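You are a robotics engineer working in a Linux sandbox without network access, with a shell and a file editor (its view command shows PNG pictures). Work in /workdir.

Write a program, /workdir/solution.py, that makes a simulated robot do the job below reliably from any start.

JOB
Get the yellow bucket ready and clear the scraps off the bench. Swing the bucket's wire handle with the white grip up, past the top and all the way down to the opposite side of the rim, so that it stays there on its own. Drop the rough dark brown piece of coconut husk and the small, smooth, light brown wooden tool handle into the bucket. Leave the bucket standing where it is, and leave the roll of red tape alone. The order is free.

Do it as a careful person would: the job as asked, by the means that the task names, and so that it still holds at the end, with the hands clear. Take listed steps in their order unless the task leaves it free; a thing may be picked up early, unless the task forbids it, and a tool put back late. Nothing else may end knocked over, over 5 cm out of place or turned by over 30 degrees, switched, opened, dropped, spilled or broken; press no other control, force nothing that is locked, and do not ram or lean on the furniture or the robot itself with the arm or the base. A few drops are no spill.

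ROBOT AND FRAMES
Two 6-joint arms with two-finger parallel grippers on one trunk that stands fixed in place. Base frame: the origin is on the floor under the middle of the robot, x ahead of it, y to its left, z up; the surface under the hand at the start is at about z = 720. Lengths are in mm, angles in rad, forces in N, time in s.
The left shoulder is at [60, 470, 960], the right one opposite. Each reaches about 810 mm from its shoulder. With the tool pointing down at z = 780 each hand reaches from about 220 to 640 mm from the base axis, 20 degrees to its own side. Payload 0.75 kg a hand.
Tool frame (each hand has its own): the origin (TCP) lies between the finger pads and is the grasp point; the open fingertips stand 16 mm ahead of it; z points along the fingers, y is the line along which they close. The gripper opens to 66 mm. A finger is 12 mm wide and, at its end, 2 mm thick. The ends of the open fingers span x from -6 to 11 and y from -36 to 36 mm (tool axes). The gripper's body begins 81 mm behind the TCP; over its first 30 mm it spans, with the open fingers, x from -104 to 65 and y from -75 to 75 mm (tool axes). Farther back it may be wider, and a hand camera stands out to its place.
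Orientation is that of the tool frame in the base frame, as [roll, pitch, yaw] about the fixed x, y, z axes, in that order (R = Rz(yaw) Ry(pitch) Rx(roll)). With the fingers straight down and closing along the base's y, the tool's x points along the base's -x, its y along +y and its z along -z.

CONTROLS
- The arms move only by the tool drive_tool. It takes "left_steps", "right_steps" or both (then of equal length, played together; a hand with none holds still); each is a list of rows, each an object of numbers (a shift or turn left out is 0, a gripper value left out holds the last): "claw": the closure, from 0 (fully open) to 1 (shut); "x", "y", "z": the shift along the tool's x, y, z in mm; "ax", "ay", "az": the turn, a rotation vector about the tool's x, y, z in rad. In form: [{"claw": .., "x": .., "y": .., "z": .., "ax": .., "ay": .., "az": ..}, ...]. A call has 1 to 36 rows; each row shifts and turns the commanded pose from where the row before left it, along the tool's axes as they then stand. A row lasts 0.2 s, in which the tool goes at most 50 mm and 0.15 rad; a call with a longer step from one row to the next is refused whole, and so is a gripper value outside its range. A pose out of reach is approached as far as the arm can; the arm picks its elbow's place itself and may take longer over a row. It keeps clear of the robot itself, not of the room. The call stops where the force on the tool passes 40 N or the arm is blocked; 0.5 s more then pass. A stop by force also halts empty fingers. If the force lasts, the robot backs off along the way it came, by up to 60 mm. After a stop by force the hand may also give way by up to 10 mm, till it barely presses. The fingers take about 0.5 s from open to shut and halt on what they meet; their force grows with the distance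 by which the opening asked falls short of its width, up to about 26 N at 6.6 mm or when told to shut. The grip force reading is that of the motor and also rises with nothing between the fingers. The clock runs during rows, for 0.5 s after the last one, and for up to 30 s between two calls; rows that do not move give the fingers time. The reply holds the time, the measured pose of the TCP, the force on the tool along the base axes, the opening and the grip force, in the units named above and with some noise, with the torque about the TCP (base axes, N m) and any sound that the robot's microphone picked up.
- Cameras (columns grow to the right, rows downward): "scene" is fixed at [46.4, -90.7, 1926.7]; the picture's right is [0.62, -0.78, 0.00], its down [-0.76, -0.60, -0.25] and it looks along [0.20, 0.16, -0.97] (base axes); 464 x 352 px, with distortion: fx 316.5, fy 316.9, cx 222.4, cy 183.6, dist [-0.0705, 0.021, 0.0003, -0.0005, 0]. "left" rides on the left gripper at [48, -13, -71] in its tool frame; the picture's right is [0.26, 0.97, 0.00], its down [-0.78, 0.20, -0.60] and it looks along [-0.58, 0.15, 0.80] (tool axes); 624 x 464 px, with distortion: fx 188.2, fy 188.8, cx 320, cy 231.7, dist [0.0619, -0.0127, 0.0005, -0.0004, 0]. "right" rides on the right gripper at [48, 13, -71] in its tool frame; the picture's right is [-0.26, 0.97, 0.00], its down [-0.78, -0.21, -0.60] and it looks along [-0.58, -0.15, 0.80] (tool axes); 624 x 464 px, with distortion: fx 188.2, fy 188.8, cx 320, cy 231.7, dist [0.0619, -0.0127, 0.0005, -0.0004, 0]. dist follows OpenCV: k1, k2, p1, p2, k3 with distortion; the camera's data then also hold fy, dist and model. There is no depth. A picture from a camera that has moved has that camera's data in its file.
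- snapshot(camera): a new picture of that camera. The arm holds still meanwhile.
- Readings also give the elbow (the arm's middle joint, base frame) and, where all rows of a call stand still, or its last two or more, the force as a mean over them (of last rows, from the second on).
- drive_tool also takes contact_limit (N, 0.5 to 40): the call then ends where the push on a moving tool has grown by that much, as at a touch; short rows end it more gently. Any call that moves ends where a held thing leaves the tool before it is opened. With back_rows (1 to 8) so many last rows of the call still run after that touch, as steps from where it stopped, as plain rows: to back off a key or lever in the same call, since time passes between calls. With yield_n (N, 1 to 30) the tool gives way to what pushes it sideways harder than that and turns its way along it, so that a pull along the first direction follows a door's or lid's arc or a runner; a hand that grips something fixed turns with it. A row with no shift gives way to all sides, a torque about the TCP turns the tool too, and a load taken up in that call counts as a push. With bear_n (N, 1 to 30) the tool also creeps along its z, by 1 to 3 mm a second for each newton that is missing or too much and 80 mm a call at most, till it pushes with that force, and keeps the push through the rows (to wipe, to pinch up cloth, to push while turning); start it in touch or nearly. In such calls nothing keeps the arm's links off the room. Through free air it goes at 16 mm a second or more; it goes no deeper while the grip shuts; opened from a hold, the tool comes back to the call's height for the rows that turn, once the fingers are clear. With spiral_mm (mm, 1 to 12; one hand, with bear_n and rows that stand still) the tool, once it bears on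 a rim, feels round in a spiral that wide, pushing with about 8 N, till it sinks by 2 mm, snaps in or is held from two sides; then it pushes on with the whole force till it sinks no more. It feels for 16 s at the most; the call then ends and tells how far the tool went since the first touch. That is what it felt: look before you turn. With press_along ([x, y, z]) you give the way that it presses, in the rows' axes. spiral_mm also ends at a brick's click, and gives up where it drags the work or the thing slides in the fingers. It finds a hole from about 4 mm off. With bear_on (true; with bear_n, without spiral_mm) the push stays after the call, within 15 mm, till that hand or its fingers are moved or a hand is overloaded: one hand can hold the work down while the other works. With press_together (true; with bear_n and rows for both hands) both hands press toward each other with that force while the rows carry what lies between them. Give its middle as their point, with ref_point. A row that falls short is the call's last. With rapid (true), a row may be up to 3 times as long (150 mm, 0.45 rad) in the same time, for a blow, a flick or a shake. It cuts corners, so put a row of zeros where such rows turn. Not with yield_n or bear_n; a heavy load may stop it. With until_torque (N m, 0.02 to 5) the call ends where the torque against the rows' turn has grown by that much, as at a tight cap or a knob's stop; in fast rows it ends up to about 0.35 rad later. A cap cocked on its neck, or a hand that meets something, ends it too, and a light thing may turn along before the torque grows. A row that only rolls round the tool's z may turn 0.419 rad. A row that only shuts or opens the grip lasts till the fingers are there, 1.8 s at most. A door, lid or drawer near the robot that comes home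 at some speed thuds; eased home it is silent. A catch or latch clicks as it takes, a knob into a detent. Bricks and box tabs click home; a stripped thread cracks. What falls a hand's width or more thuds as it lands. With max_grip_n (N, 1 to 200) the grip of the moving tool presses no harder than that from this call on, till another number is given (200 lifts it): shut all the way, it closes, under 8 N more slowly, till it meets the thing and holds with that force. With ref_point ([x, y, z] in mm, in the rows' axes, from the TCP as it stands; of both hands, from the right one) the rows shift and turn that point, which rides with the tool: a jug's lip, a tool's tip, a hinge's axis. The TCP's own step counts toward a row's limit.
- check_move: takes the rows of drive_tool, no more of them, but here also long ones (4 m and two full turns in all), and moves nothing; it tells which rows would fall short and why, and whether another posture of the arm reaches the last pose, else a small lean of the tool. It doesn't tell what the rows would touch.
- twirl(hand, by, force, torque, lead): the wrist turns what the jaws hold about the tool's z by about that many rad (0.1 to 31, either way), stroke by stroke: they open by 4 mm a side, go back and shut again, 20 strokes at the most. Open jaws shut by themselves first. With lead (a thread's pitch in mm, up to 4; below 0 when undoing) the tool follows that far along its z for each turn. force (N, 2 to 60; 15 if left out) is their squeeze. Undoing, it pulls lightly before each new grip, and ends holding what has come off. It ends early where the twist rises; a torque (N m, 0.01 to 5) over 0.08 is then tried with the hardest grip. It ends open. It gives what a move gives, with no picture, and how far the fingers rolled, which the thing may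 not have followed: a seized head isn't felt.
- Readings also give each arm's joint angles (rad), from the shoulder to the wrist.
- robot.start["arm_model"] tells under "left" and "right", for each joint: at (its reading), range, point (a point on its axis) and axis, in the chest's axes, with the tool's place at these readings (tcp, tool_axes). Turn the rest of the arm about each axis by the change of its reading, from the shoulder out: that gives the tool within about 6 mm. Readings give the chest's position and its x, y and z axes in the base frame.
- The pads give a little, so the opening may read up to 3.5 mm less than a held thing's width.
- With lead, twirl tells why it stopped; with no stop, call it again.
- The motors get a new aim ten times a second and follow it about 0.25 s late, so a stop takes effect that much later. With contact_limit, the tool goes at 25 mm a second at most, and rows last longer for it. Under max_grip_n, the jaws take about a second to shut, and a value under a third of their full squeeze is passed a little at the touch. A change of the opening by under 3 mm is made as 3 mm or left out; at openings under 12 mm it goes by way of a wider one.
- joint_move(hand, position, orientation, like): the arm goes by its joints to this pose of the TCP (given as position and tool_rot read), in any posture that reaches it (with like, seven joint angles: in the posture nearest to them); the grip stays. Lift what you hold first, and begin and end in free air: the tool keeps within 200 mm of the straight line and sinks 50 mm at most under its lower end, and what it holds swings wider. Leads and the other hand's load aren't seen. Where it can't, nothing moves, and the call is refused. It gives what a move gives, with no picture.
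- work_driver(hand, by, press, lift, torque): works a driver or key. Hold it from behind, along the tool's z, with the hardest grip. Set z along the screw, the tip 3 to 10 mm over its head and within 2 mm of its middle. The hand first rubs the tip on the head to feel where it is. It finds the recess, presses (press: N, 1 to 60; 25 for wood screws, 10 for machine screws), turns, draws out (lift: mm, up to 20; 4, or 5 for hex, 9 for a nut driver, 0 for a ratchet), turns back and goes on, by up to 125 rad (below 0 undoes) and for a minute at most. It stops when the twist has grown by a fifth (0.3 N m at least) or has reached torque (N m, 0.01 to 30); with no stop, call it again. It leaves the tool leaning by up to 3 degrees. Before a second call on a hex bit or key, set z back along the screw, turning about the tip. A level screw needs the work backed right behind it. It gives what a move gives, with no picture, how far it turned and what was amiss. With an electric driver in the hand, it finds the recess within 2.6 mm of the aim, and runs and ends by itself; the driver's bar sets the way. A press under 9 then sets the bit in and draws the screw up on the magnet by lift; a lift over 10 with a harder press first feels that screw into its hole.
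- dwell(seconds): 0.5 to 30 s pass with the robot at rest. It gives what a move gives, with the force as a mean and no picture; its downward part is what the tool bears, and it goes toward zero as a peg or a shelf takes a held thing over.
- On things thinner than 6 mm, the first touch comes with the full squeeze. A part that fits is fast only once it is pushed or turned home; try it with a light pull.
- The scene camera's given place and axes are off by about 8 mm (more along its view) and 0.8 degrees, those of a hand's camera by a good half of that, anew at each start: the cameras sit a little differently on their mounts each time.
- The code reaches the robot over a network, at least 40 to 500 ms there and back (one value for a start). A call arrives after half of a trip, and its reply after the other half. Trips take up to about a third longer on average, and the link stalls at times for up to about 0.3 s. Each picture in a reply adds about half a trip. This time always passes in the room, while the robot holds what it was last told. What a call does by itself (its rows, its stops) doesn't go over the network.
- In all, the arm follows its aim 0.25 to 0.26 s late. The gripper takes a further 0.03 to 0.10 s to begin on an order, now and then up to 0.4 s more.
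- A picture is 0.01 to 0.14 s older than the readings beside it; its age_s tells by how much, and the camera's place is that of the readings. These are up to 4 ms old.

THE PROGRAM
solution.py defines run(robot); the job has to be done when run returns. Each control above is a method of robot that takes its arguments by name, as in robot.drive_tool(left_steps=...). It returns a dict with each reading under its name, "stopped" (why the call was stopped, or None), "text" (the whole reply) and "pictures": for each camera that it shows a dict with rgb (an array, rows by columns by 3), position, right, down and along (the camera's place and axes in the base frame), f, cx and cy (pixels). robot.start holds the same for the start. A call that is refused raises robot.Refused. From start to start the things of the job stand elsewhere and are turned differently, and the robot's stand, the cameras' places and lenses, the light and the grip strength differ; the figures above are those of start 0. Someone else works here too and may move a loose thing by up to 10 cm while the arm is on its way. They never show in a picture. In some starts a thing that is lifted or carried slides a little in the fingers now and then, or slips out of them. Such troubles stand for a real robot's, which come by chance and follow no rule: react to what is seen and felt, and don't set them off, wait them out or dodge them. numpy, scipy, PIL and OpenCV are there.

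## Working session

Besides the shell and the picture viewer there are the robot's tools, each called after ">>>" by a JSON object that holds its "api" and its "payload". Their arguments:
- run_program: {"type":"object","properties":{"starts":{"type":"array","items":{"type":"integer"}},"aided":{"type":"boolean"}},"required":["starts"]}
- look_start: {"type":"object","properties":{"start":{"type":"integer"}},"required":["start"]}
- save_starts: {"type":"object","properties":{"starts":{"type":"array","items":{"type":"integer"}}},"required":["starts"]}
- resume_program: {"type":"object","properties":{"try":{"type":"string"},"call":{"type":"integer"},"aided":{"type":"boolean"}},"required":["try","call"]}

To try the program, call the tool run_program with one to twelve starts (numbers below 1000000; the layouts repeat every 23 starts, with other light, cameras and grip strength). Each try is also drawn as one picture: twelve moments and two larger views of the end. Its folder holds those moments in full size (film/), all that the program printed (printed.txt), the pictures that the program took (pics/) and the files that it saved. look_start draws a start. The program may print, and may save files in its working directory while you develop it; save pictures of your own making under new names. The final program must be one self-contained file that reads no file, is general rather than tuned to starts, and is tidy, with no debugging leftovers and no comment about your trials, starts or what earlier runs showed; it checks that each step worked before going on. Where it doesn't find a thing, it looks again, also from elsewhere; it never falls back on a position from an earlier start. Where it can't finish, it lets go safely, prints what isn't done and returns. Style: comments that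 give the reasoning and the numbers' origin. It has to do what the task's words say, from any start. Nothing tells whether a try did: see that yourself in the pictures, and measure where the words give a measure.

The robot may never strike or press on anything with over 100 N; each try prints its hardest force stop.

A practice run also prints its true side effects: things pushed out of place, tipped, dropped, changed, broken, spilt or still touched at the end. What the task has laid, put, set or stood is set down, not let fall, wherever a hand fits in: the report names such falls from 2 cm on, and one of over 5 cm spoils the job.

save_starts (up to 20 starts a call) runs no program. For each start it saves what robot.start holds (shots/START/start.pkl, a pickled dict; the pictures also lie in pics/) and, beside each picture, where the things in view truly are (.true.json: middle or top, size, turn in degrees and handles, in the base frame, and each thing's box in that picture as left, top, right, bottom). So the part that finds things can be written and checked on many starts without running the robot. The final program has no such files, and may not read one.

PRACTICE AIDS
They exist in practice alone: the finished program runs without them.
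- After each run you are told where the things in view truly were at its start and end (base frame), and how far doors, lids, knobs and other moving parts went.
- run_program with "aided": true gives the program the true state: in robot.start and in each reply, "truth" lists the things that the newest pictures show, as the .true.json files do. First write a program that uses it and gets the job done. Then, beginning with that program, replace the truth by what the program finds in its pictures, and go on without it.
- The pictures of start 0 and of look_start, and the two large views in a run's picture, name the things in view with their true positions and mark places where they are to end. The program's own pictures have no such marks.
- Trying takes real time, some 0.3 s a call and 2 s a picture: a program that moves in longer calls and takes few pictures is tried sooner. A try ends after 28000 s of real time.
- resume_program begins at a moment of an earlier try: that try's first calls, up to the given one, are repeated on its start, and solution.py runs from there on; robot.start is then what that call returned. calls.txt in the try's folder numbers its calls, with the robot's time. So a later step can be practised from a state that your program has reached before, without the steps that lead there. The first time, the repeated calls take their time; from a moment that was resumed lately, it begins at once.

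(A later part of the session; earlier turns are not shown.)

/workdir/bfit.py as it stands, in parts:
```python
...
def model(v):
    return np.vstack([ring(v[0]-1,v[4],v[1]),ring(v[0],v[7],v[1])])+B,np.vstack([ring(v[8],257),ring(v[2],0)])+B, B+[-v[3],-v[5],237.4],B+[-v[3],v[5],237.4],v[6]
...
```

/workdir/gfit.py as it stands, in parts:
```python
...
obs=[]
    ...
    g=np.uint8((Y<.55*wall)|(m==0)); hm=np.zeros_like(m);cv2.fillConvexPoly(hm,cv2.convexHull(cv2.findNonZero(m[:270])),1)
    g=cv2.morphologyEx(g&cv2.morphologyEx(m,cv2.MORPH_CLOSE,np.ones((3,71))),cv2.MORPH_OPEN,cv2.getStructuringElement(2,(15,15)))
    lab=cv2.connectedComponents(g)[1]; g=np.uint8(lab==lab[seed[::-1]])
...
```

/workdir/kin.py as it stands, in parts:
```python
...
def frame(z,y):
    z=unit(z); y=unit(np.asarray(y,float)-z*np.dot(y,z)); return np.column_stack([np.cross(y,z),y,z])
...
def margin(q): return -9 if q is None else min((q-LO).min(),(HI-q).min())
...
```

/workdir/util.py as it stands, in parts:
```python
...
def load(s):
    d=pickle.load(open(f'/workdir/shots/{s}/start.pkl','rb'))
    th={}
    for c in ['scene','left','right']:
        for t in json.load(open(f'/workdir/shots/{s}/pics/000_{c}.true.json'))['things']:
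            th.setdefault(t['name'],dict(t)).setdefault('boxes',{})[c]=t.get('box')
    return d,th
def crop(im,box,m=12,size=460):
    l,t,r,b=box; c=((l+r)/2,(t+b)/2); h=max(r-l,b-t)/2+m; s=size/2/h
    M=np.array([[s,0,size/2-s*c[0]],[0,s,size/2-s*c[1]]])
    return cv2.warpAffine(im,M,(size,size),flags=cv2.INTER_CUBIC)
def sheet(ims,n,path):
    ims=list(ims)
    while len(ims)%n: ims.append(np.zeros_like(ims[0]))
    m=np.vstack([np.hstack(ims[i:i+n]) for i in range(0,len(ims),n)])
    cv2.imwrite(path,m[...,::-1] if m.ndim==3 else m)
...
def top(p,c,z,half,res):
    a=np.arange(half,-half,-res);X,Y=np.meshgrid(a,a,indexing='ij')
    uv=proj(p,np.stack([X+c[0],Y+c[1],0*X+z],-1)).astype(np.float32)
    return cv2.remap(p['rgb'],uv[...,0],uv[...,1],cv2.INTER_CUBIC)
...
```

View /workdir/pics/z.png

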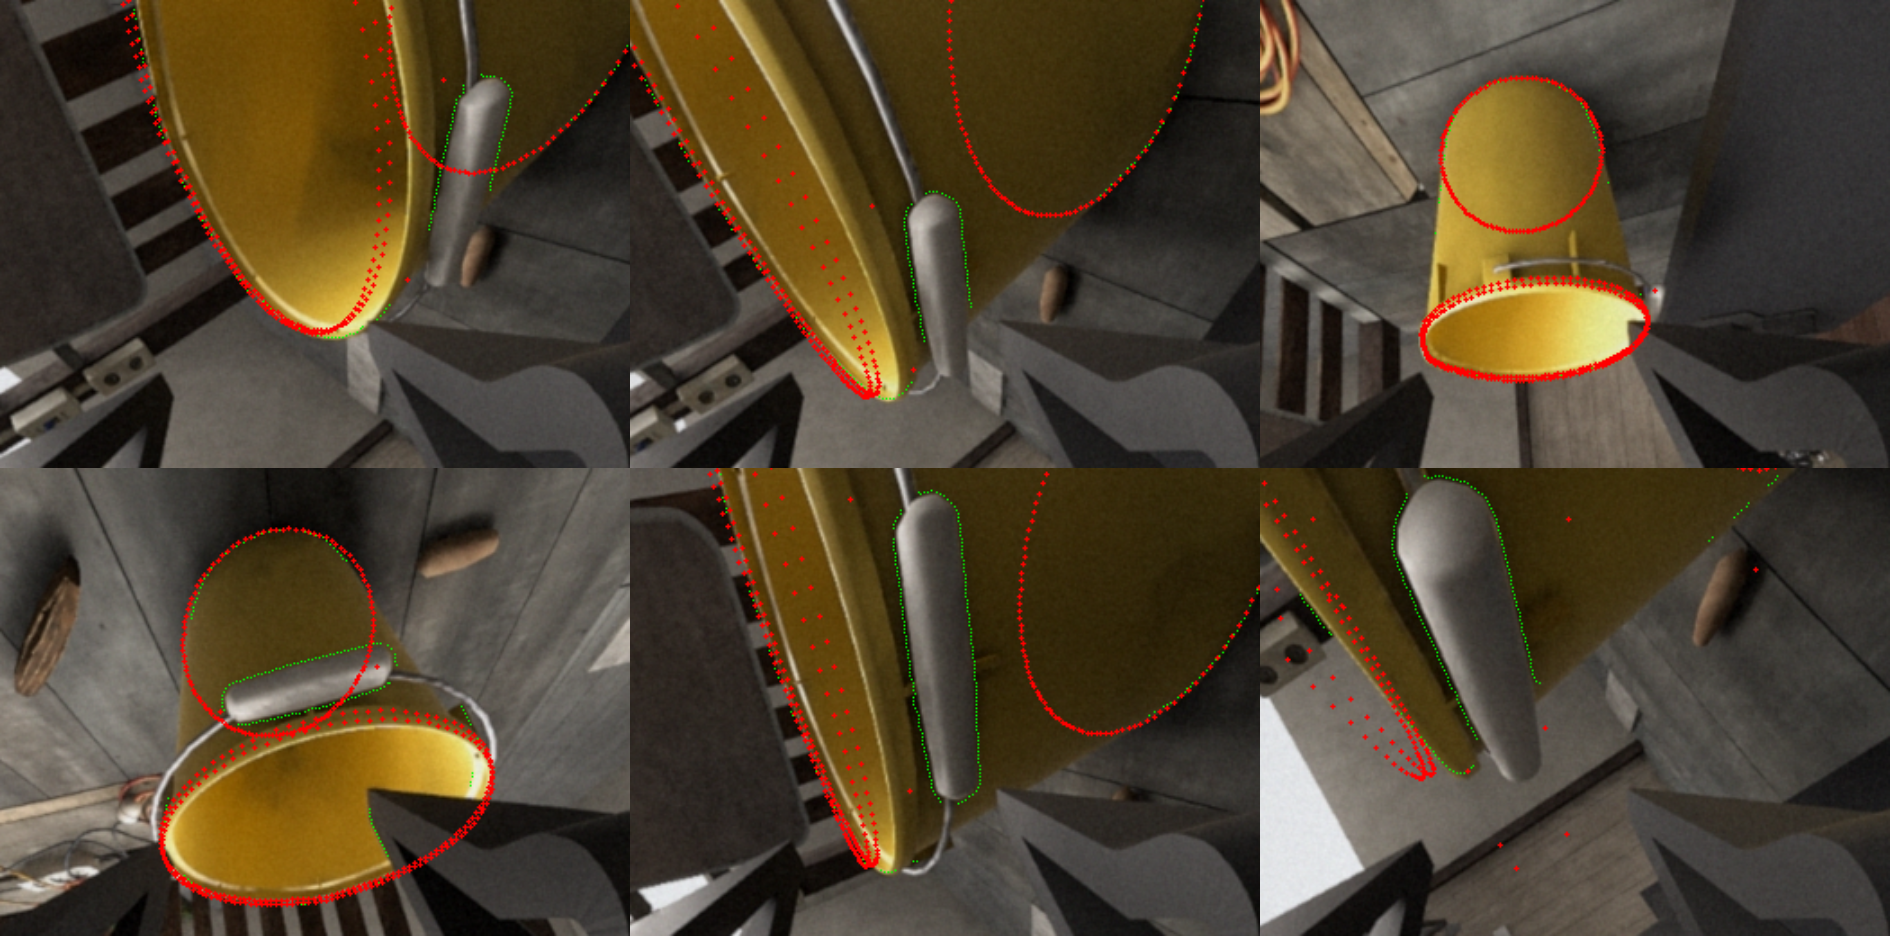

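```bash
cd /workdir; sed -i 's/np.ones((3,71))/np.ones((41,3) if i==17 else (3,71))/' gfit.py; python3 gfit.py
```

```text
[ 3.91  0.09  5.8  -2.22 -2.13 -0.62 10.02 35.97  0.55] 0.6438050106628375
[-17.39  -0.8    1.11] [-29.82  25.18] 0.1916691971815317 120
[-14.72   0.36   0.17] [-24.48  20.  ] 0.2405327185346519 120
[-6.45  7.96 -6.13] [-0.59  4.69] 0.32052571252239537 180
[ -5.53   3.32 -10.71] [-5.08  5.78] 0.28331547094843057 254
[-4.43  1.87 -9.75] [-5.44  5.45] 0.3399214277229853 327
[-14.74  -1.38  -4.46] [-16.54   9.68] 0.336955621235594 308
[-9.91 -0.41 -6.41] [-15.81   5.25] 0.2589286399826751 215
[-5.47  2.13 -4.35] [-6.84  6.96] 0.2641808166526126 133
```

```bash
cd /workdir; cat >> gfit.py <<'E'
ims=[]
for k in (0,4,6,7):
    p,c,C,cs,D=obs[k]; im=cv2.resize((255*(p['rgb']/255.)**.6).astype(np.uint8),None,fx=3,fy=3,interpolation=0)
    for u in cs: cv2.circle(im,tuple(np.int32(u*3+1)),1,(255,0,0),-1)
    x=int(cs[:,0].mean())*3; ims.append(im[:800,x-180:x+180])
sheet(ims,4,'pics/z.png')
E
python3 gfit.py >/dev/null
```

```text
(no output)
```

View /workdir/pics/z.png

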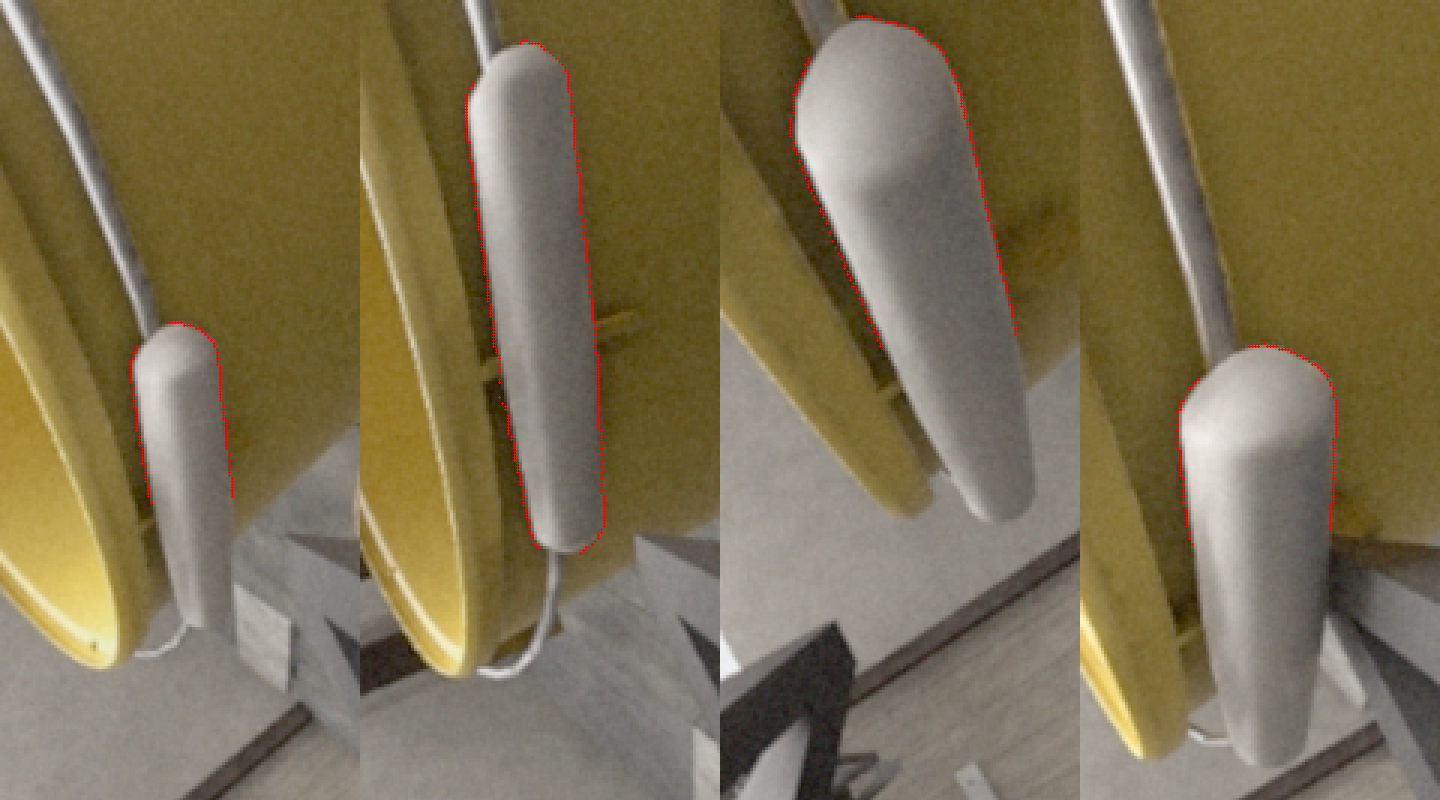

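```bash
cd /workdir; python3 - <<'E'
from util import *
np.set_printoptions(precision=2,suppress=True,linewidth=200)
def chroma(rgb):
    f=np.log(cv2.GaussianBlur(rgb.astype(np.float32),(0,0),.8)+6)
    u=f[...,0]-f[...,1];v=f[...,1]-f[...,2];k=(f[...,1]>np.log(70))&(f[...,1]<np.log(220))&(abs(u)<.25)&(abs(v)<.25)
    return u-np.median(u[k]),v-np.median(v[k]),f[...,1],np.median(u[k]),np.median(v[k])
S={};ims=[]
for s in range(23):
    d,th=load(s)
    for c,n in [('scene','piece of coconut husk'),('right','piece of coconut husk'),('scene','loose wooden handle'),('left','loose wooden handle'),('left','bucket'),('scene','bucket'),('right','insulating tape')]:
        if n not in th or not th[n]['boxes'].get(c): continue
        u,v,l,a,b=chroma(d['pictures'][c]['rgb']);L,T,R,B=th[n]['boxes'][c];w=np.s_[T:B,L:R]
        m=cv2.erode(np.uint8(u+v>.25),np.ones((3,3)))[w]>0
        W=np.s_[max(T-8,0):B+8,max(L-8,0):R+8];bg=np.median(l[W][(u+v)[W]<.15])
        if m.sum()>15: S.setdefault((c,n),[]).append([np.median(u[w][m]),np.median(v[w][m]),np.median(l[w][m])-bg,a,b,*np.percentile(v[w][m],[5,95])])
    if s in(21,20,4):
        for c in('scene','right'):
            u,v,l,a,b=chroma(d['pictures'][c]['rgb']); ims.append(np.uint8(np.clip(np.dstack([u*500,v*400,0*u]),0,255))[:300,:464])
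for k,v in S.items(): print(k,len(v)); print('  ',*np.percentile(v,[0,50,100],axis=0))
sheet(ims[0::2]+ims[1::2],3,'pics/z.png')
E
```

```text
('scene', 'piece of coconut husk') 23
   [ 0.18  0.18 -0.93 -0.05 -0.04  0.14  0.21] [ 0.2   0.19 -0.35  0.02  0.04  0.16  0.29] [0.29 0.85 0.33 0.09 0.09 0.21 1.48]
('right', 'piece of coconut husk') 23
   [ 0.18  0.17 -0.77 -0.05 -0.06  0.13  0.22] [ 0.19  0.19 -0.39  0.03  0.05  0.15  0.26] [ 0.23  0.29 -0.09  0.12  0.11  0.18  0.59]
('scene', 'loose wooden handle') 23
   [ 0.18  0.17  0.14 -0.05 -0.04  0.14  0.2 ] [0.19 0.19 0.28 0.02 0.04 0.16 0.24] [0.21 0.21 0.46 0.09 0.09 0.16 0.44]
('left', 'loose wooden handle') 23
   [ 0.18  0.18  0.2  -0.06 -0.05  0.15  0.22] [0.19 0.19 0.34 0.04 0.06 0.16 0.24] [0.2  0.2  0.4  0.11 0.11 0.17 0.29]
('scene', 'bucket') 23
   [ 0.19  1.03  0.06 -0.05 -0.04  0.36  1.48] [0.27 1.3  0.24 0.02 0.04 0.42 2.16] [0.3  1.62 0.46 0.09 0.09 0.51 2.89]
('right', 'insulating tape') 12
   [ 0.51 -0.01 -0.26 -0.05 -0.06 -0.02  0.02] [ 0.71  0.01 -0.19  0.03  0.04 -0.01  0.11] [ 0.74  0.04 -0.12  0.06  0.09 -0.    0.13]
('left', 'bucket') 2
   [0.19 1.   0.76 0.05 0.04 0.41 1.63] [0.24 1.25 0.89 0.05 0.07 0.42 2.33] [0.28 1.5  1.03 0.06 0.1  0.43 3.03]
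```

View /workdir/pics/z.png

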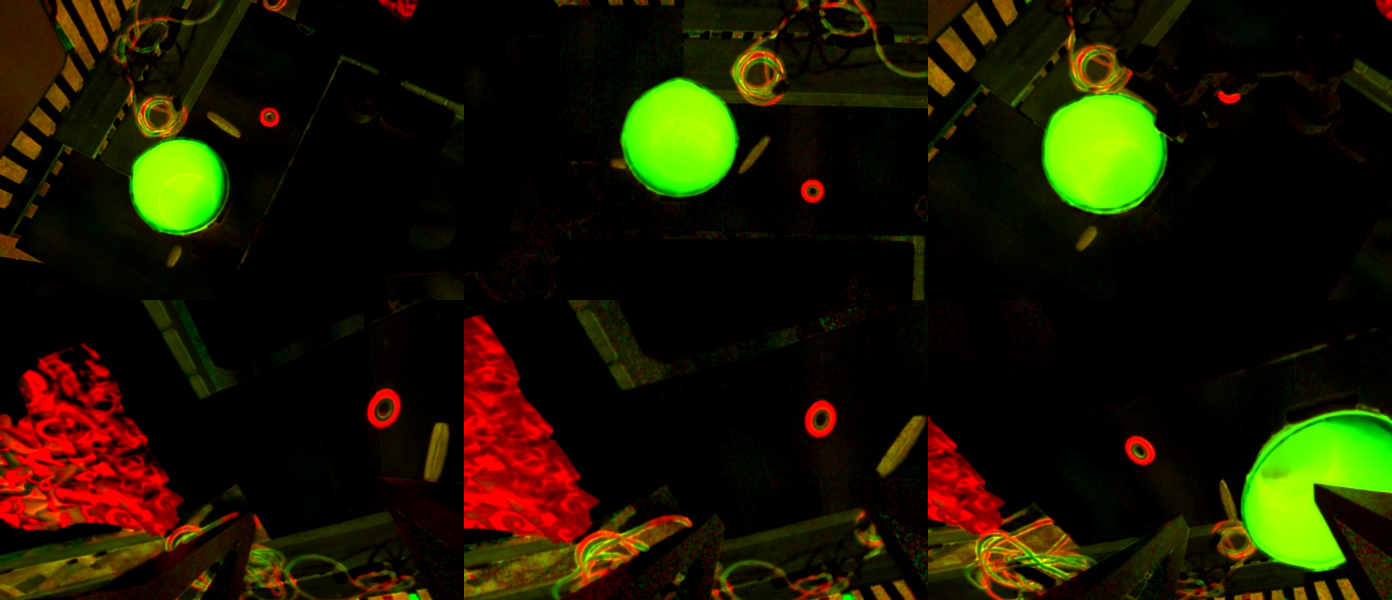

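```bash
cd /workdir; mkdir -p src; cat > src/a_head.py <<'E'
"""Swing a bucket's handle over to the far side and drop two scraps into the bucket.

The scene camera tells roughly where things are. It and the arms' readings are both off by
more than a grasp allows, so every last approach is aimed with the hand's own camera, whose
place on the hand is first measured from the fingers that it sees.

Lengths are in mm and angles in rad, unless a comment says degrees. A pose is a pair: the
TCP's position and the matrix of the tool's axes, both in the base frame.
"""
from dataclasses import dataclass
from itertools import product

import cv2
import numpy as np
from scipy.ndimage import map_coordinates
from scipy.optimize import least_squares
from scipy.spatial.transform import Rotation

UP = np.array([0.0, 0.0, 1.0])
BENCH = 720.0

# The robot, from its description and its arm model.
SIDE = {"left": 1, "right": -1}
UPPER_ARM, FOREARM, HAND = 305.9, 300.0, 200.0
CRANK = np.arctan2(60, 300)  # the upper arm's lean when its joint reads zero
REACH = 590.0  # shoulder to wrist; short of a straight arm, so that corrections still fit
OPEN = 66.0
# The joints' ranges less a margin. The wrist stays bent one way, so it never has to flip.
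JOINT_MIN = np.array([-2.9, -1.7, 0.3, -2.8, 0.25, -2.8])
JOINT_MAX = np.array([2.9, 1.15, 2.95, 2.8, 2.1, 2.8])
# Measured in pictures: the middle of the fingers' ends, and the plate that carries the arms.
TIP = np.array([3.5, 0.0, 16.0])
PLATE_FRONT, PLATE_BOTTOM, PLATE_TOP = 178.0, 785.0, 838.0

# The bucket and its handle, measured in pictures.
FOOT_RADIUS, RIM_RADIUS, RIM_Z = 103.0, 139.0, BENCH + 265
HINGE_Z = BENCH + 245
BAIL_RADIUS = 149.0  # hinge to the middle of the white grip
REST = np.radians(-3)  # on either side the handle rests this far under the level
GRIP_RADIUS, GRIP_LENGTH = 10.0, 92.0

WOOD, HUSK = "wooden tool handle", "piece of coconut husk"
# Length, width and height for each way of lying: the husk stands on edge or lies flat.
SHAPES = {WOOD: [(75, 25, 25)], HUSK: [(139, 27, 56), (139, 56, 27)]}


class Setback(Exception):
    """A step did not work; the caller may look again and repeat it."""


# ---------------------------------------------------------------- geometry

def unit(v):
    v = np.asarray(v, float)
    return v / np.linalg.norm(v, axis=-1, keepdims=True)


def at_height(point, z):
    return np.array([point[0], point[1], z])


def rotation(vector):
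    return Rotation.from_rotvec(vector).as_matrix()


def turn_between(axes, to_axes):
    return Rotation.from_matrix(to_axes @ axes.T).as_rotvec()


def rot_y(a):
    return np.array([[np.cos(a), 0, np.sin(a)], [0, 1, 0], [-np.sin(a), 0, np.cos(a)]])


def rot_z(a):
    return np.array([[np.cos(a), -np.sin(a), 0], [np.sin(a), np.cos(a), 0], [0, 0, 1]])


def tool_axes(pointing, closing):
    z = unit(pointing)
    y = unit(closing - z * np.dot(closing, z))
    return np.column_stack([np.cross(y, z), y, z])


DOWN = tool_axes(-UP, np.array([0, 1, 0]))


def line(start, end, step=30.0):
    """Poses on the straight way from start (left out) to end, one for each row."""
    shift, turn = end[0] - start[0], turn_between(start[1], end[1])
    n = 1 + int(max(np.linalg.norm(shift) / step, np.linalg.norm(turn) / 0.12))
    return [(start[0] + shift * k / n, rotation(turn * k / n) @ start[1]) for k in range(1, n + 1)]


def disc(size):
    return cv2.getStructuringElement(cv2.MORPH_ELLIPSE, (size, size))


def morph(mask, operation, size):
    return cv2.morphologyEx(mask.astype(np.uint8), operation, disc(size)) > 0


def blobs(mask, least):
    """The connected parts of a mask with at least so many pixels, largest first."""
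    _, labels, stats, _ = cv2.connectedComponentsWithStats(mask.astype(np.uint8))
    areas = stats[1:, cv2.CC_STAT_AREA]
    return [labels == k + 1 for k in np.argsort(-areas) if areas[k] >= least]


def outline(blob):
    contours, _ = cv2.findContours(blob.astype(np.uint8), cv2.RETR_EXTERNAL, cv2.CHAIN_APPROX_NONE)
    return np.vstack(contours)[:, 0]


def pixels(mask):
    return np.argwhere(mask)[:, ::-1]


def sample(image, where, outside=0.0):
    return map_coordinates(image.astype(np.float32), [where[..., 1], where[..., 0]],
                           order=1, cval=outside)


E
cat > src/b_see.py <<'E'
# ---------------------------------------------------------------- seeing

class View:
    """A picture with its camera's geometry and with colours freed of light and cast."""

    def __init__(self, picture):
        self.eye = np.array(picture["position"], float)
        self.axes = np.array([picture["right"], picture["down"], picture["along"]], float)
        self.focal = np.array([picture["f"], picture.get("fy", picture["f"])])
        self.middle = np.array([picture["cx"], picture["cy"]])
        self.dist = np.array(picture.get("dist", np.zeros(5)), float)
        self.rgb = cv2.GaussianBlur(np.asarray(picture["rgb"], np.float32), (0, 0), 0.8)
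        self.blind = np.zeros(self.rgb.shape[:2], bool)  # where the hand's own fingers are

        # Log ratios don't change with brightness, and the grey bench and floor give their zero.
        # As (redness, yellowness) both scraps read (0.19, 0.19), the bucket (0.25, 0.4 to 3),
        # the tape (0.7, 0) and the pale planks behind the bench (0.08, 0.15).
        red, self.light, blue = np.moveaxis(np.log(self.rgb + 6), 2, 0)
        redness, yellowness = red - self.light, self.light - blue
        grey = (abs(redness) < 0.25) & (abs(yellowness) < 0.25)
        grey &= (self.rgb[..., 1] > 60) & (self.rgb[..., 1] < 215)
        self.redness = redness - (np.median(redness[grey]) if grey.any() else 0)
        self.yellowness = yellowness - (np.median(yellowness[grey]) if grey.any() else 0)
        self.yellow = (self.yellowness > 0.35) & (self.yellowness > 1.8 * self.redness)
        self.yellow &= self.redness > -0.08

    def _distort(self, xy):
        k1, k2, p1, p2, k3 = self.dist
        x, y = xy[..., 0], xy[..., 1]
        r2 = np.minimum(x * x + y * y, 5.0)  # past the corners the polynomial folds back
        gain = 1 + r2 * (k1 + r2 * (k2 + r2 * k3))
        return np.stack([x * gain + 2 * p1 * x * y + p2 * (r2 + 2 * x * x),
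                         y * gain + 2 * p2 * x * y + p1 * (r2 + 2 * y * y)], -1)

    def project(self, points):
        local = (points - self.eye) @ self.axes.T
        xy = np.clip(local[..., :2] / np.maximum(local[..., 2:], 1e-3), -9, 9)
        return self._distort(xy) * self.focal + self.middle

    def rays(self, where):
        seen = (where - self.middle) / self.focal
        xy = seen.copy()
        for _ in range(12):
            xy += seen - self._distort(xy)
        return unit(np.c_[xy, np.ones(len(xy))] @ self.axes)

    def on_level(self, where, z):
        rays = self.rays(where)
        return self.eye + rays * (z - self.eye[2]) / np.minimum(rays[:, 2:], -1e-3)


def finger_edges(sign):
    """One open finger's outline as its camera sees it: its end, its pad's edge and its back's.

    Each edge is given by points and by the way out of the finger, in tool axes. The slopes
    come from a fit to pictures of the fingers.
    """
    end = [[x, sign * 33, 16] for x in np.linspace(0, 7, 8)]
    pad = [[-1.3 - 0.356 * s, sign * (33 + 0.097 * s), 16 - s] for s in np.linspace(1, 40, 12)]
    back = [[8.3 + 0.197 * s, sign * (35.6 + 0.44 * s), 16 - s] for s in np.linspace(1, 28, 12)]
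    return [(np.array(end), [0, -0.5 * sign, 0.85]), (np.array(pad), [-0.7, -0.7 * sign, 0]),
            (np.array(back), [0.7, 0.7 * sign, 0])]


def measure_mount(view, pose):
    """How far a hand's camera sits from its given place (tool axes), and what its fingers hide.

    The camera is shifted until the fingers' known outline lies on dark-to-light edges.
    """
    position, axes = pose
    edges = finger_edges(1) + finger_edges(-1)
    points = np.vstack([p for p, _ in edges])
    outward = np.vstack([np.tile(out, (len(p), 1)) for p, out in edges])

    def seen(local):
        return view.project(position + local @ axes.T)

    shift = np.zeros(3)
    for count, step, width in ((9, 2.0, 1.5), (5, 0.6, 0.7), (4, 0.2, 0.5)):
        shifts = shift + step * np.array(list(product(range(-count, count + 1), repeat=3)))
        light = cv2.GaussianBlur(view.light, (0, 0), 1.3 * width)
        local = points - shifts[:, None]
        contrast = (sample(light, seen(local + width * outward))
                    - sample(light, seen(local - width * outward)))
        shift = shifts[np.tanh(contrast / 0.8).mean(1).argmax()]

    blind = np.zeros(view.blind.shape, np.uint8)
    for sign in (1, -1):
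        end, pad, back = (seen(p - shift) for p, _ in finger_edges(sign))
        far = [edge[0] + 15 * (edge[-1] - edge[0]) for edge in (pad, back)]
        cv2.fillConvexPoly(blind, cv2.convexHull(np.int32(np.vstack([end, pad, back, *far]))), 1)
    return shift, morph(blind, cv2.MORPH_DILATE, 7)


def find_bucket(view):
    """The middle of the bucket's rim in a view from above, or None.

    A circle of the rim's size is laid on the yellow outline; an arm may hide half of it.
    """
    parts = blobs(morph(view.yellow & ~view.blind, cv2.MORPH_OPEN, 5), 500)
    if not parts:
        return None
    edge = view.on_level(outline(parts[0]), RIM_Z)[:, :2]
    centres = edge.mean(0) + np.array(list(product(range(-140, 141, 4), repeat=2)))
    votes = (abs(np.linalg.norm(edge[::2] - centres[:, None], axis=2) - RIM_RADIUS) < 5).sum(1)
    fit = least_squares(lambda c: np.linalg.norm(edge - c, axis=1) - RIM_RADIUS,
                        centres[votes.argmax()], loss="cauchy", f_scale=4)
    spokes = (edge - fit.x)[abs(fit.fun) < 8]
    sectors = np.unique(np.degrees(np.arctan2(spokes[:, 1], spokes[:, 0])) // 10)
    return at_height(fit.x, RIM_Z) if len(sectors) >= 18 else None


def find_swing_direction(view, bucket):
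    """The level direction from the resting grip to the bucket's middle, or None.

    From above, the grip is a pale bar just outside the rim, brighter than what is beyond it.
    """
    pale = np.where(view.yellowness < 0.25, view.light, view.light.min())
    best, best_contrast = None, 0.15
    for heading in np.radians(np.arange(-60, 61)):
        ahead, across = rot_z(heading)[:, 0], rot_z(heading)[:, 1]
        bar = at_height(bucket, HINGE_Z) + np.linspace(-45, 45, 31)[:, None] * across
        on = np.max([sample(pale, view.project(bar - r * ahead)) for r in (151, 155, 159)], 0)
        beyond = sample(view.light, view.project(bar - 175 * ahead))
        contrast = np.clip(on - np.median(beyond), 0, 0.5).mean()
        if contrast > best_contrast:
            best, best_contrast = ahead, contrast
    return best


def find_grip(view, guess, along):
    """The middle of the grip, seen square on against the bucket's yellow wall, or None.

    A rounded bar of the grip's size is fitted to its outline, which also gives the distance.
    """
    wall = morph(view.yellow & ~view.blind, cv2.MORPH_ERODE, 7).astype(np.float32)
    near_wall = cv2.GaussianBlur(wall, (0, 0), 4)
    # Colour is blurred; the true edge is where about half of the wall's yellow is left.
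    colour = view.rgb[..., 1] * (1 - np.exp(-view.yellowness))
    wall_colour = cv2.GaussianBlur(wall * colour, (0, 0), 4) / (near_wall + 1e-6)
    hole = ((colour < 0.55 * wall_colour) | ~view.yellow) & ~view.blind
    hole &= morph(view.yellow, cv2.MORPH_CLOSE, 61)
    # An opening by half of the grip's width takes the wire off it.
    width = 2 * GRIP_RADIUS * view.focal[0] / np.linalg.norm(guess - view.eye)
    half = GRIP_LENGTH / 2 - GRIP_RADIUS

    def misses(values, rays):
        """By how many pixels each ray misses the bar's outline, and where along the bar."""
        axis, centre = unit(along + values[3] * UP), values[:3] - view.eye
        offset, slope = np.cross(rays, centre), np.cross(rays, axis)
        place = np.clip(-(offset * slope).sum(1) / (slope * slope).sum(1), -half, half)[:, None]
        miss = np.linalg.norm(offset + place * slope, axis=1) - GRIP_RADIUS
        return miss / np.linalg.norm(centre + place * axis, axis=1) * view.focal[0], place

    for blob in blobs(morph(hole, cv2.MORPH_OPEN, int(width / 2) | 1), 400):
        edge = outline(blob)
        edge = edge[sample(near_wall, edge) > 0.05]
        if len(edge) < 80:
            continue
        rays = view.rays(edge)
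        start = view.eye + unit(rays.mean(0)) * np.linalg.norm(guess - view.eye)
        fit = least_squares(lambda v: misses(v, rays)[0] - 0.5, [*start, 0], loss="soft_l1")
        place = misses(fit.x, rays)[1][abs(fit.fun) < 2]
        both_ends = min((place == half).sum(), (place == -half).sum()) >= 8
        if both_ends and np.median(abs(fit.fun)) < 1.2 and np.linalg.norm(fit.x[:3] - guess) < 70:
            return fit.x[:3]
    return None


def find_wire_side(view, bucket, ahead):
    """Which way the wire runs from its lug, seen from the side: 1 ahead, -1 back, 0 not seen.

    Only a handle that is all the way down has the bucket's outer wall behind its wire.
    """
    parts = blobs(morph(morph(view.yellow & ~view.blind, cv2.MORPH_OPEN, 3), cv2.MORPH_CLOSE, 11),
                  3000)
    if not parts:
        return 0
    streak = cv2.morphologyEx(view.yellowness, cv2.MORPH_CLOSE, disc(11))
    wire = (view.yellowness < 0.45 * streak) & morph(parts[0], cv2.MORPH_ERODE, 7)
    toward = unit(at_height(bucket - view.eye, 0))

    def bearing(mask):
        rays = view.rays(pixels(mask))
        return np.arctan2(rays @ unit(ahead - toward * (ahead @ toward)), rays @ toward)

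    # Bearings count from the middle of the bucket's outline, so the hand's own error drops out.
    low, high = np.percentile(bearing(parts[0]), [1, 99])
    place = (2 * bearing(wire) - low - high) / (high - low)
    bins = np.linspace(0.35, 0.85, 11)
    forward, backward = ((np.histogram(s * place, bins)[0] > 1).mean() for s in (1, -1))
    return int(np.sign(forward - backward)) if abs(forward - backward) > 0.5 else 0


@dataclass
class Scrap:
    centre: np.ndarray
    along: np.ndarray
    size: tuple
    misfit: float  # about 1 when the outline has just the expected size
    whole: bool  # False when part of it may be hidden


# The part of the bench that the arms can reach, as a map with cells of 2 mm.
BENCH_MAP = np.stack(np.meshgrid(np.arange(130, 700, 2.0), np.arange(-700, 600, 2.0),
                                 [BENCH + 20], indexing="ij"), -1)[:, :, 0]


def find_tape(view):
    """The middle of the red tape, a ring 62 mm wide, or None."""
    red = (view.redness > 0.4) & (abs(view.yellowness) < 0.15) & ~view.blind
    for blob in blobs(sample(red, view.project(BENCH_MAP)) > 0.5, 250):
        points = BENCH_MAP[blob]
        spokes = np.linalg.norm(points - points.mean(0), axis=1)
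        if 18 < spokes.mean() < 34 and spokes.max() < 50:
            return points.mean(0)
    return None


def find_scraps(view, kind):
    """Brown patches on the grey bench that have this scrap's size and shade, best first."""
    where = view.project(BENCH_MAP)
    redness, yellowness, light = (sample(m, where) for m in
                                  (view.redness, view.yellowness, view.light))
    # The blurred fringes of the bucket and the tape pass through brown, so they count as hidden.
    vivid = morph((view.yellowness > 0.7) | (view.redness > 0.5), cv2.MORPH_OPEN, 3)
    hidden = sample(view.blind | morph(vivid, cv2.MORPH_DILATE, 5), where, outside=1) > 0.3
    brown = (redness > 0.11) & (yellowness > 0.09) & (redness < yellowness + 0.1) & ~hidden
    brown = morph(morph(brown, cv2.MORPH_CLOSE, 3), cv2.MORPH_OPEN, 5)  # cables are thinner
    found = []
    for blob in blobs(brown, 100):
        around = morph(blob, cv2.MORPH_DILATE, 17) & ~morph(blob, cv2.MORPH_DILATE, 5) & ~hidden
        if around.sum() < 50 or (redness + yellowness < 0.17)[around].mean() < 0.5:
            continue
        if not (0.14 < np.median(redness[blob]) < 0.3 and np.median(yellowness[blob]) < 0.45):
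            continue
        # The wood is about 0.3 lighter than the bench around it, the husk 0.4 darker.
        shade = np.median(light[blob]) - np.median(light[around])
        wrong_shade = max(0, 0.15 - shade if kind == WOOD else shade + 0.05)
        whole = not (morph(blob, cv2.MORPH_DILATE, 5) & hidden).any()
        for size in SHAPES[kind]:
            rays = BENCH_MAP[blob] - view.eye
            points = view.eye + rays * (BENCH + size[2] / 2 - view.eye[2]) / rays[:, 2:]
            # Taken as an ellipsoid, a slanting view adds a known part of its height to its spread.
            slant = rays.mean(0)[:2] / rays.mean(0)[2] * size[2] / 4
            spread = np.cov(points[:, :2].T)
            along = np.linalg.eigh(spread - np.outer(slant, slant))[1][:, 1]
            across = np.array([-along[1], along[0]])
            longer, wider = (np.log(np.sqrt(d @ spread @ d) / np.hypot(extent / 4, d @ slant))
                             for d, extent in ((along, size[0]), (across, size[1])))
            if not whole:
                longer, wider = max(longer, longer / 3), max(wider, wider / 2)
            misfit = np.linalg.norm([longer / 0.12, wider / 0.2, wrong_shade / 0.08, not whole])
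            if misfit < 3.5:
                found.append(Scrap(points.mean(0), at_height(along, 0), size, misfit, whole))
    return sorted(found, key=lambda scrap: scrap.misfit)


E
cat src/a_head.py src/b_see.py > part.py; cat > t1.py <<'E'
from util import *
import part as S, time
np.set_printoptions(precision=1,suppress=True,linewidth=200)
T=np.load('camT.npy')
for s in range(23):
    d,th=load(s); v=S.View(d['pictures']['scene']); t0=time.time(); b=S.find_bucket(v); f=S.find_swing_direction(v,b)
    o=[s,(b-th['bucket']['centre'])[:2],None if f is None else round(np.degrees(np.arctan2(f[1],f[0]))),'T' if S.find_tape(v) is not None else '-']
    V={'s':v}
    for k,h in enumerate(S.SIDE):
        w=S.View(d['pictures'][h]);R=S.Rotation.from_euler('xyz',d[h+'_tool_rot']).as_matrix()
        sh,w.blind=S.measure_mount(w,(np.array(d[h+'_position']),R)); w.eye+=R@sh; V[h[0]]=w; o.append(round(np.linalg.norm(sh-T[2*s+k]-[3.5,0,0]),1))
    for kind,n in((S.WOOD,'loose wooden handle'),(S.HUSK,'piece of coconut husk')):
        o.append('|')
        for c,w in V.items():
            for x in S.find_scraps(w,kind):
                o.append(f"{c}:{np.linalg.norm((x.centre-th[n]['centre'])[:2]):.0f}mm,{(np.degrees(np.arctan2(x.along[1],x.along[0]))-th[n]['yaw']+90)%180-90:.0f}d,m{x.misfit:.1f}{'' if x.whole else 'p'}{'F' if x.size[1]>50 else ''}")
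    print(*o)
E
time python3 t1.py
```

```text
0 [-4.4  4.1] 1 - 7.9 0.8 | s:7mm,-1d,m0.9 l:42mm,2d,m1.2 | s:10mm,-0d,m0.5 s:392mm,39d,m1.9F s:7mm,-0d,m3.3F r:13mm,-1d,m1.1 r:18mm,-1d,m3.5F
1 [-13.7   3.9] 2 T 0.4 1.0 | s:14mm,-2d,m0.8 l:31mm,-1d,m1.1 | s:19mm,0d,m0.6 l:708mm,54d,m2.9F l:704mm,54d,m3.1 r:27mm,-3d,m0.9 r:35mm,-4d,m2.3F
2 [21.3 -4.6] -3 - 0.4 0.9 | s:15mm,-3d,m0.5 l:28mm,2d,m0.5 | s:20mm,1d,m0.9 s:24mm,1d,m2.1F r:23mm,2d,m0.6 r:18mm,2d,m2.1F
3 [0.1 8.2] 1 T 0.3 0.9 | s:14mm,-2d,m0.8 l:41mm,-0d,m1.2 | s:14mm,0d,m0.7 s:12mm,1d,m2.7F r:12mm,2d,m0.5 r:13mm,2d,m2.3F
4 [1.8 1.2] 2 T 0.9 2.7 | s:8mm,-0d,m1.0 l:23mm,2d,m0.6 | s:6mm,-0d,m0.9 s:10mm,-1d,m2.3F s:362mm,66d,m3.2 r:24mm,3d,m1.1p r:27mm,5d,m1.2pF
5 [5.8 5.6] -9 T 2.4 0.9 | s:11mm,-0d,m2.1 l:58mm,0d,m1.5 | s:4mm,1d,m0.9 s:2mm,0d,m2.0F l:810mm,47d,m2.2 r:238mm,5d,m1.9F r:26mm,-3d,m2.5p r:511mm,-37d,m2.9p r:18mm,0d,m3.0pF
6 [0.5 2.4] 0 - 0.5 3.7 | s:1mm,2d,m1.5 l:5mm,0d,m0.8 | s:27mm,-9d,m1.6p s:30mm,-8d,m2.0pF s:326mm,15d,m3.5 r:8mm,-4d,m0.9 r:6mm,-5d,m1.9F
7 [14.4 10.2] 1 T 0.8 7.7 | s:15mm,-0d,m0.8 l:33mm,3d,m0.7 | s:15mm,1d,m0.8 s:11mm,1d,m1.7F l:897mm,-10d,m3.0 r:25mm,-5d,m0.5 r:23mm,-6d,m1.3F
8 [-3.4  1.8] 0 T 0.8 1.0 | s:4mm,-1d,m0.7 l:41mm,2d,m1.2 | s:3mm,-2d,m0.6 s:385mm,48d,m2.6p s:5mm,-2d,m2.6F s:396mm,48d,m2.9pF l:779mm,-8d,m3.0 r:35mm,-5d,m1.1p r:32mm,-4d,m1.8pF
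9 [17.2 -0.8] 1 T 0.7 1.0 | s:20mm,4d,m1.6 s:934mm,-14d,m3.1 l:34mm,1d,m0.6 | s:25mm,1d,m0.4 s:29mm,0d,m3.1F l:716mm,-30d,m1.2 l:719mm,-30d,m2.5F r:12mm,-3d,m0.7 r:19mm,-2d,m2.1F
10 [18.8 -8.4] 1 T 0.7 0.9 | s:24mm,-1d,m1.2 l:26mm,-0d,m0.5 | s:26mm,-0d,m0.5 s:31mm,-1d,m2.5F l:762mm,-29d,m3.3 r:22mm,-0d,m0.7 r:24mm,0d,m2.1F
11 [21.8  0.9] 1 T 0.9 0.8 | s:17mm,-0d,m0.9 l:24mm,-2d,m0.3 | s:19mm,1d,m1.1 s:23mm,1d,m2.4F r:22mm,-1d,m0.5 r:20mm,-1d,m2.7F
12 [-10.5  -0.5] 1 T 0.7 0.6 | s:9mm,-2d,m0.5 s:442mm,65d,m2.6p l:14mm,2d,m0.5 | s:6mm,-0d,m0.3 s:3mm,-1d,m2.7F s:344mm,-55d,m3.1p r:5mm,-2d,m0.3 r:11mm,-2d,m2.4F
13 [-7.3  0.6] 0 T 0.9 1.2 | s:3mm,-3d,m1.2 l:25mm,1d,m0.7 | s:7mm,-2d,m0.1 s:3mm,-2d,m3.5F r:64mm,-2d,m1.7p r:58mm,-0d,m2.0pF
14 [  5.2 -18.9] -9 - 0.7 0.9 | s:23mm,-2d,m1.0 l:5mm,-0d,m0.7 l:122mm,-47d,m2.0p | s:21mm,-0d,m0.2 r:24mm,4d,m1.4p r:33mm,7d,m1.6pF
15 [-9.8 38.6] -4 T 0.5 0.7 | s:38mm,-0d,m1.2 l:40mm,-0d,m0.6 | s:38mm,2d,m0.7 s:34mm,2d,m2.8F r:35mm,-3d,m0.4 r:33mm,-3d,m3.4F
16 [-11.2  15.3] 1 T 0.5 1.3 | s:19mm,-2d,m0.9 l:12mm,0d,m0.6 l:497mm,88d,m2.3p | s:24mm,-1d,m0.8 s:18mm,-1d,m2.4F r:15mm,-0d,m1.1p r:12mm,1d,m1.6pF
17 [ 8.3 -2. ] 0 - 0.4 0.6 | s:10mm,-1d,m1.0 l:19mm,-2d,m1.0 | s:23mm,-3d,m2.5 s:25mm,-2d,m2.8F l:745mm,-36d,m2.6 l:747mm,-36d,m3.0F r:16mm,-3d,m0.8 r:17mm,-3d,m2.0F
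18 [ 3.1 -5.5] 2 T 0.7 8.3 | s:10mm,-1d,m0.9 l:10mm,1d,m0.8 | s:28mm,-5d,m1.8F s:23mm,-4d,m1.8 l:716mm,-44d,m2.1 l:718mm,-44d,m3.1F r:31mm,1d,m0.5 r:35mm,1d,m1.8F
19 [6.5 5.3] 1 T 0.9 0.8 | s:10mm,-1d,m1.0 l:21mm,-2d,m0.7 | s:9mm,0d,m0.6 s:6mm,0d,m3.0F r:30mm,1d,m0.6 r:26mm,1d,m1.6F
20 [-10.3 -13.5] -1 T 1.0 1.1 | s:7mm,-4d,m3.3 l:4mm,-3d,m0.9 | s:22mm,-2d,m0.2 r:80mm,1d,m1.1p r:73mm,1d,m1.1pF r:300mm,-47d,m2.9pF r:291mm,-37d,m3.0p
21 [12.3 -2.2] 2 - 0.6 0.9 | s:12mm,-1d,m1.0 l:29mm,-4d,m0.8 | l:668mm,-17d,m2.4F l:666mm,-17d,m2.5
22 [-3.2  9.5] 1 T 0.7 1.5 | s:14mm,-2d,m0.9 l:34mm,-1d,m1.0 | s:297mm,-78d,m1.0pF s:5mm,1d,m1.2 s:9mm,2d,m1.6F s:290mm,-76d,m2.9p l:751mm,-85d,m3.3 r:24mm,-1d,m0.9 r:27mm,-0d,m1.9F
real	0m17.348s
user	0m15.853s
sys	0m1.585s
```

```bash
cd /workdir; python3 - <<'E'
from util import *
import part as S
ims=[]
for s in (5,14,15,2,20,6):
    d,th=load(s);p=d['pictures']['scene'];b=S.find_bucket(S.View(p)); ims.append(top(p,b-[120,0,0],965,105,.7))
for s,c,k in ((0,'scene',S.HUSK),(22,'scene',S.HUSK),(8,'scene',S.HUSK),(5,'right',S.HUSK),(9,'left',S.HUSK),(14,'left',S.WOOD),(12,'scene',S.WOOD),(20,'right',S.HUSK),(16,'left',S.WOOD)):
    d,th=load(s);p=d['pictures'][c];w=S.View(p)
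    if c!='scene':
        R=S.Rotation.from_euler('xyz',d[c+'_tool_rot']).as_matrix();sh,w.blind=S.measure_mount(w,(np.array(d[c+'_position']),R)); w.eye+=R@sh
    n='loose wooden handle' if k==S.WOOD else k
    x=[x for x in S.find_scraps(w,k) if np.linalg.norm(x.centre-th[n]['centre'])>100][0]; print(s,x.centre.round()); u=w.project(x.centre)
    ims.append(crop(p['rgb'],[*u,*u],45,300))
sheet([i[:300,:300] for i in ims],6,'pics/z.png')
E
```

```text
0 [ 636. -283.  734.]
22 [ 650. -162.  734.]
8 [ 654. -623.  748.]
5 [ 651. -287.  734.]
9 [560. 461. 748.]
14 [378. 124. 732.]
12 [ 632. -190.  732.]
20 [ 685. -303.  734.]
16 [ 663. -184.  732.]
```

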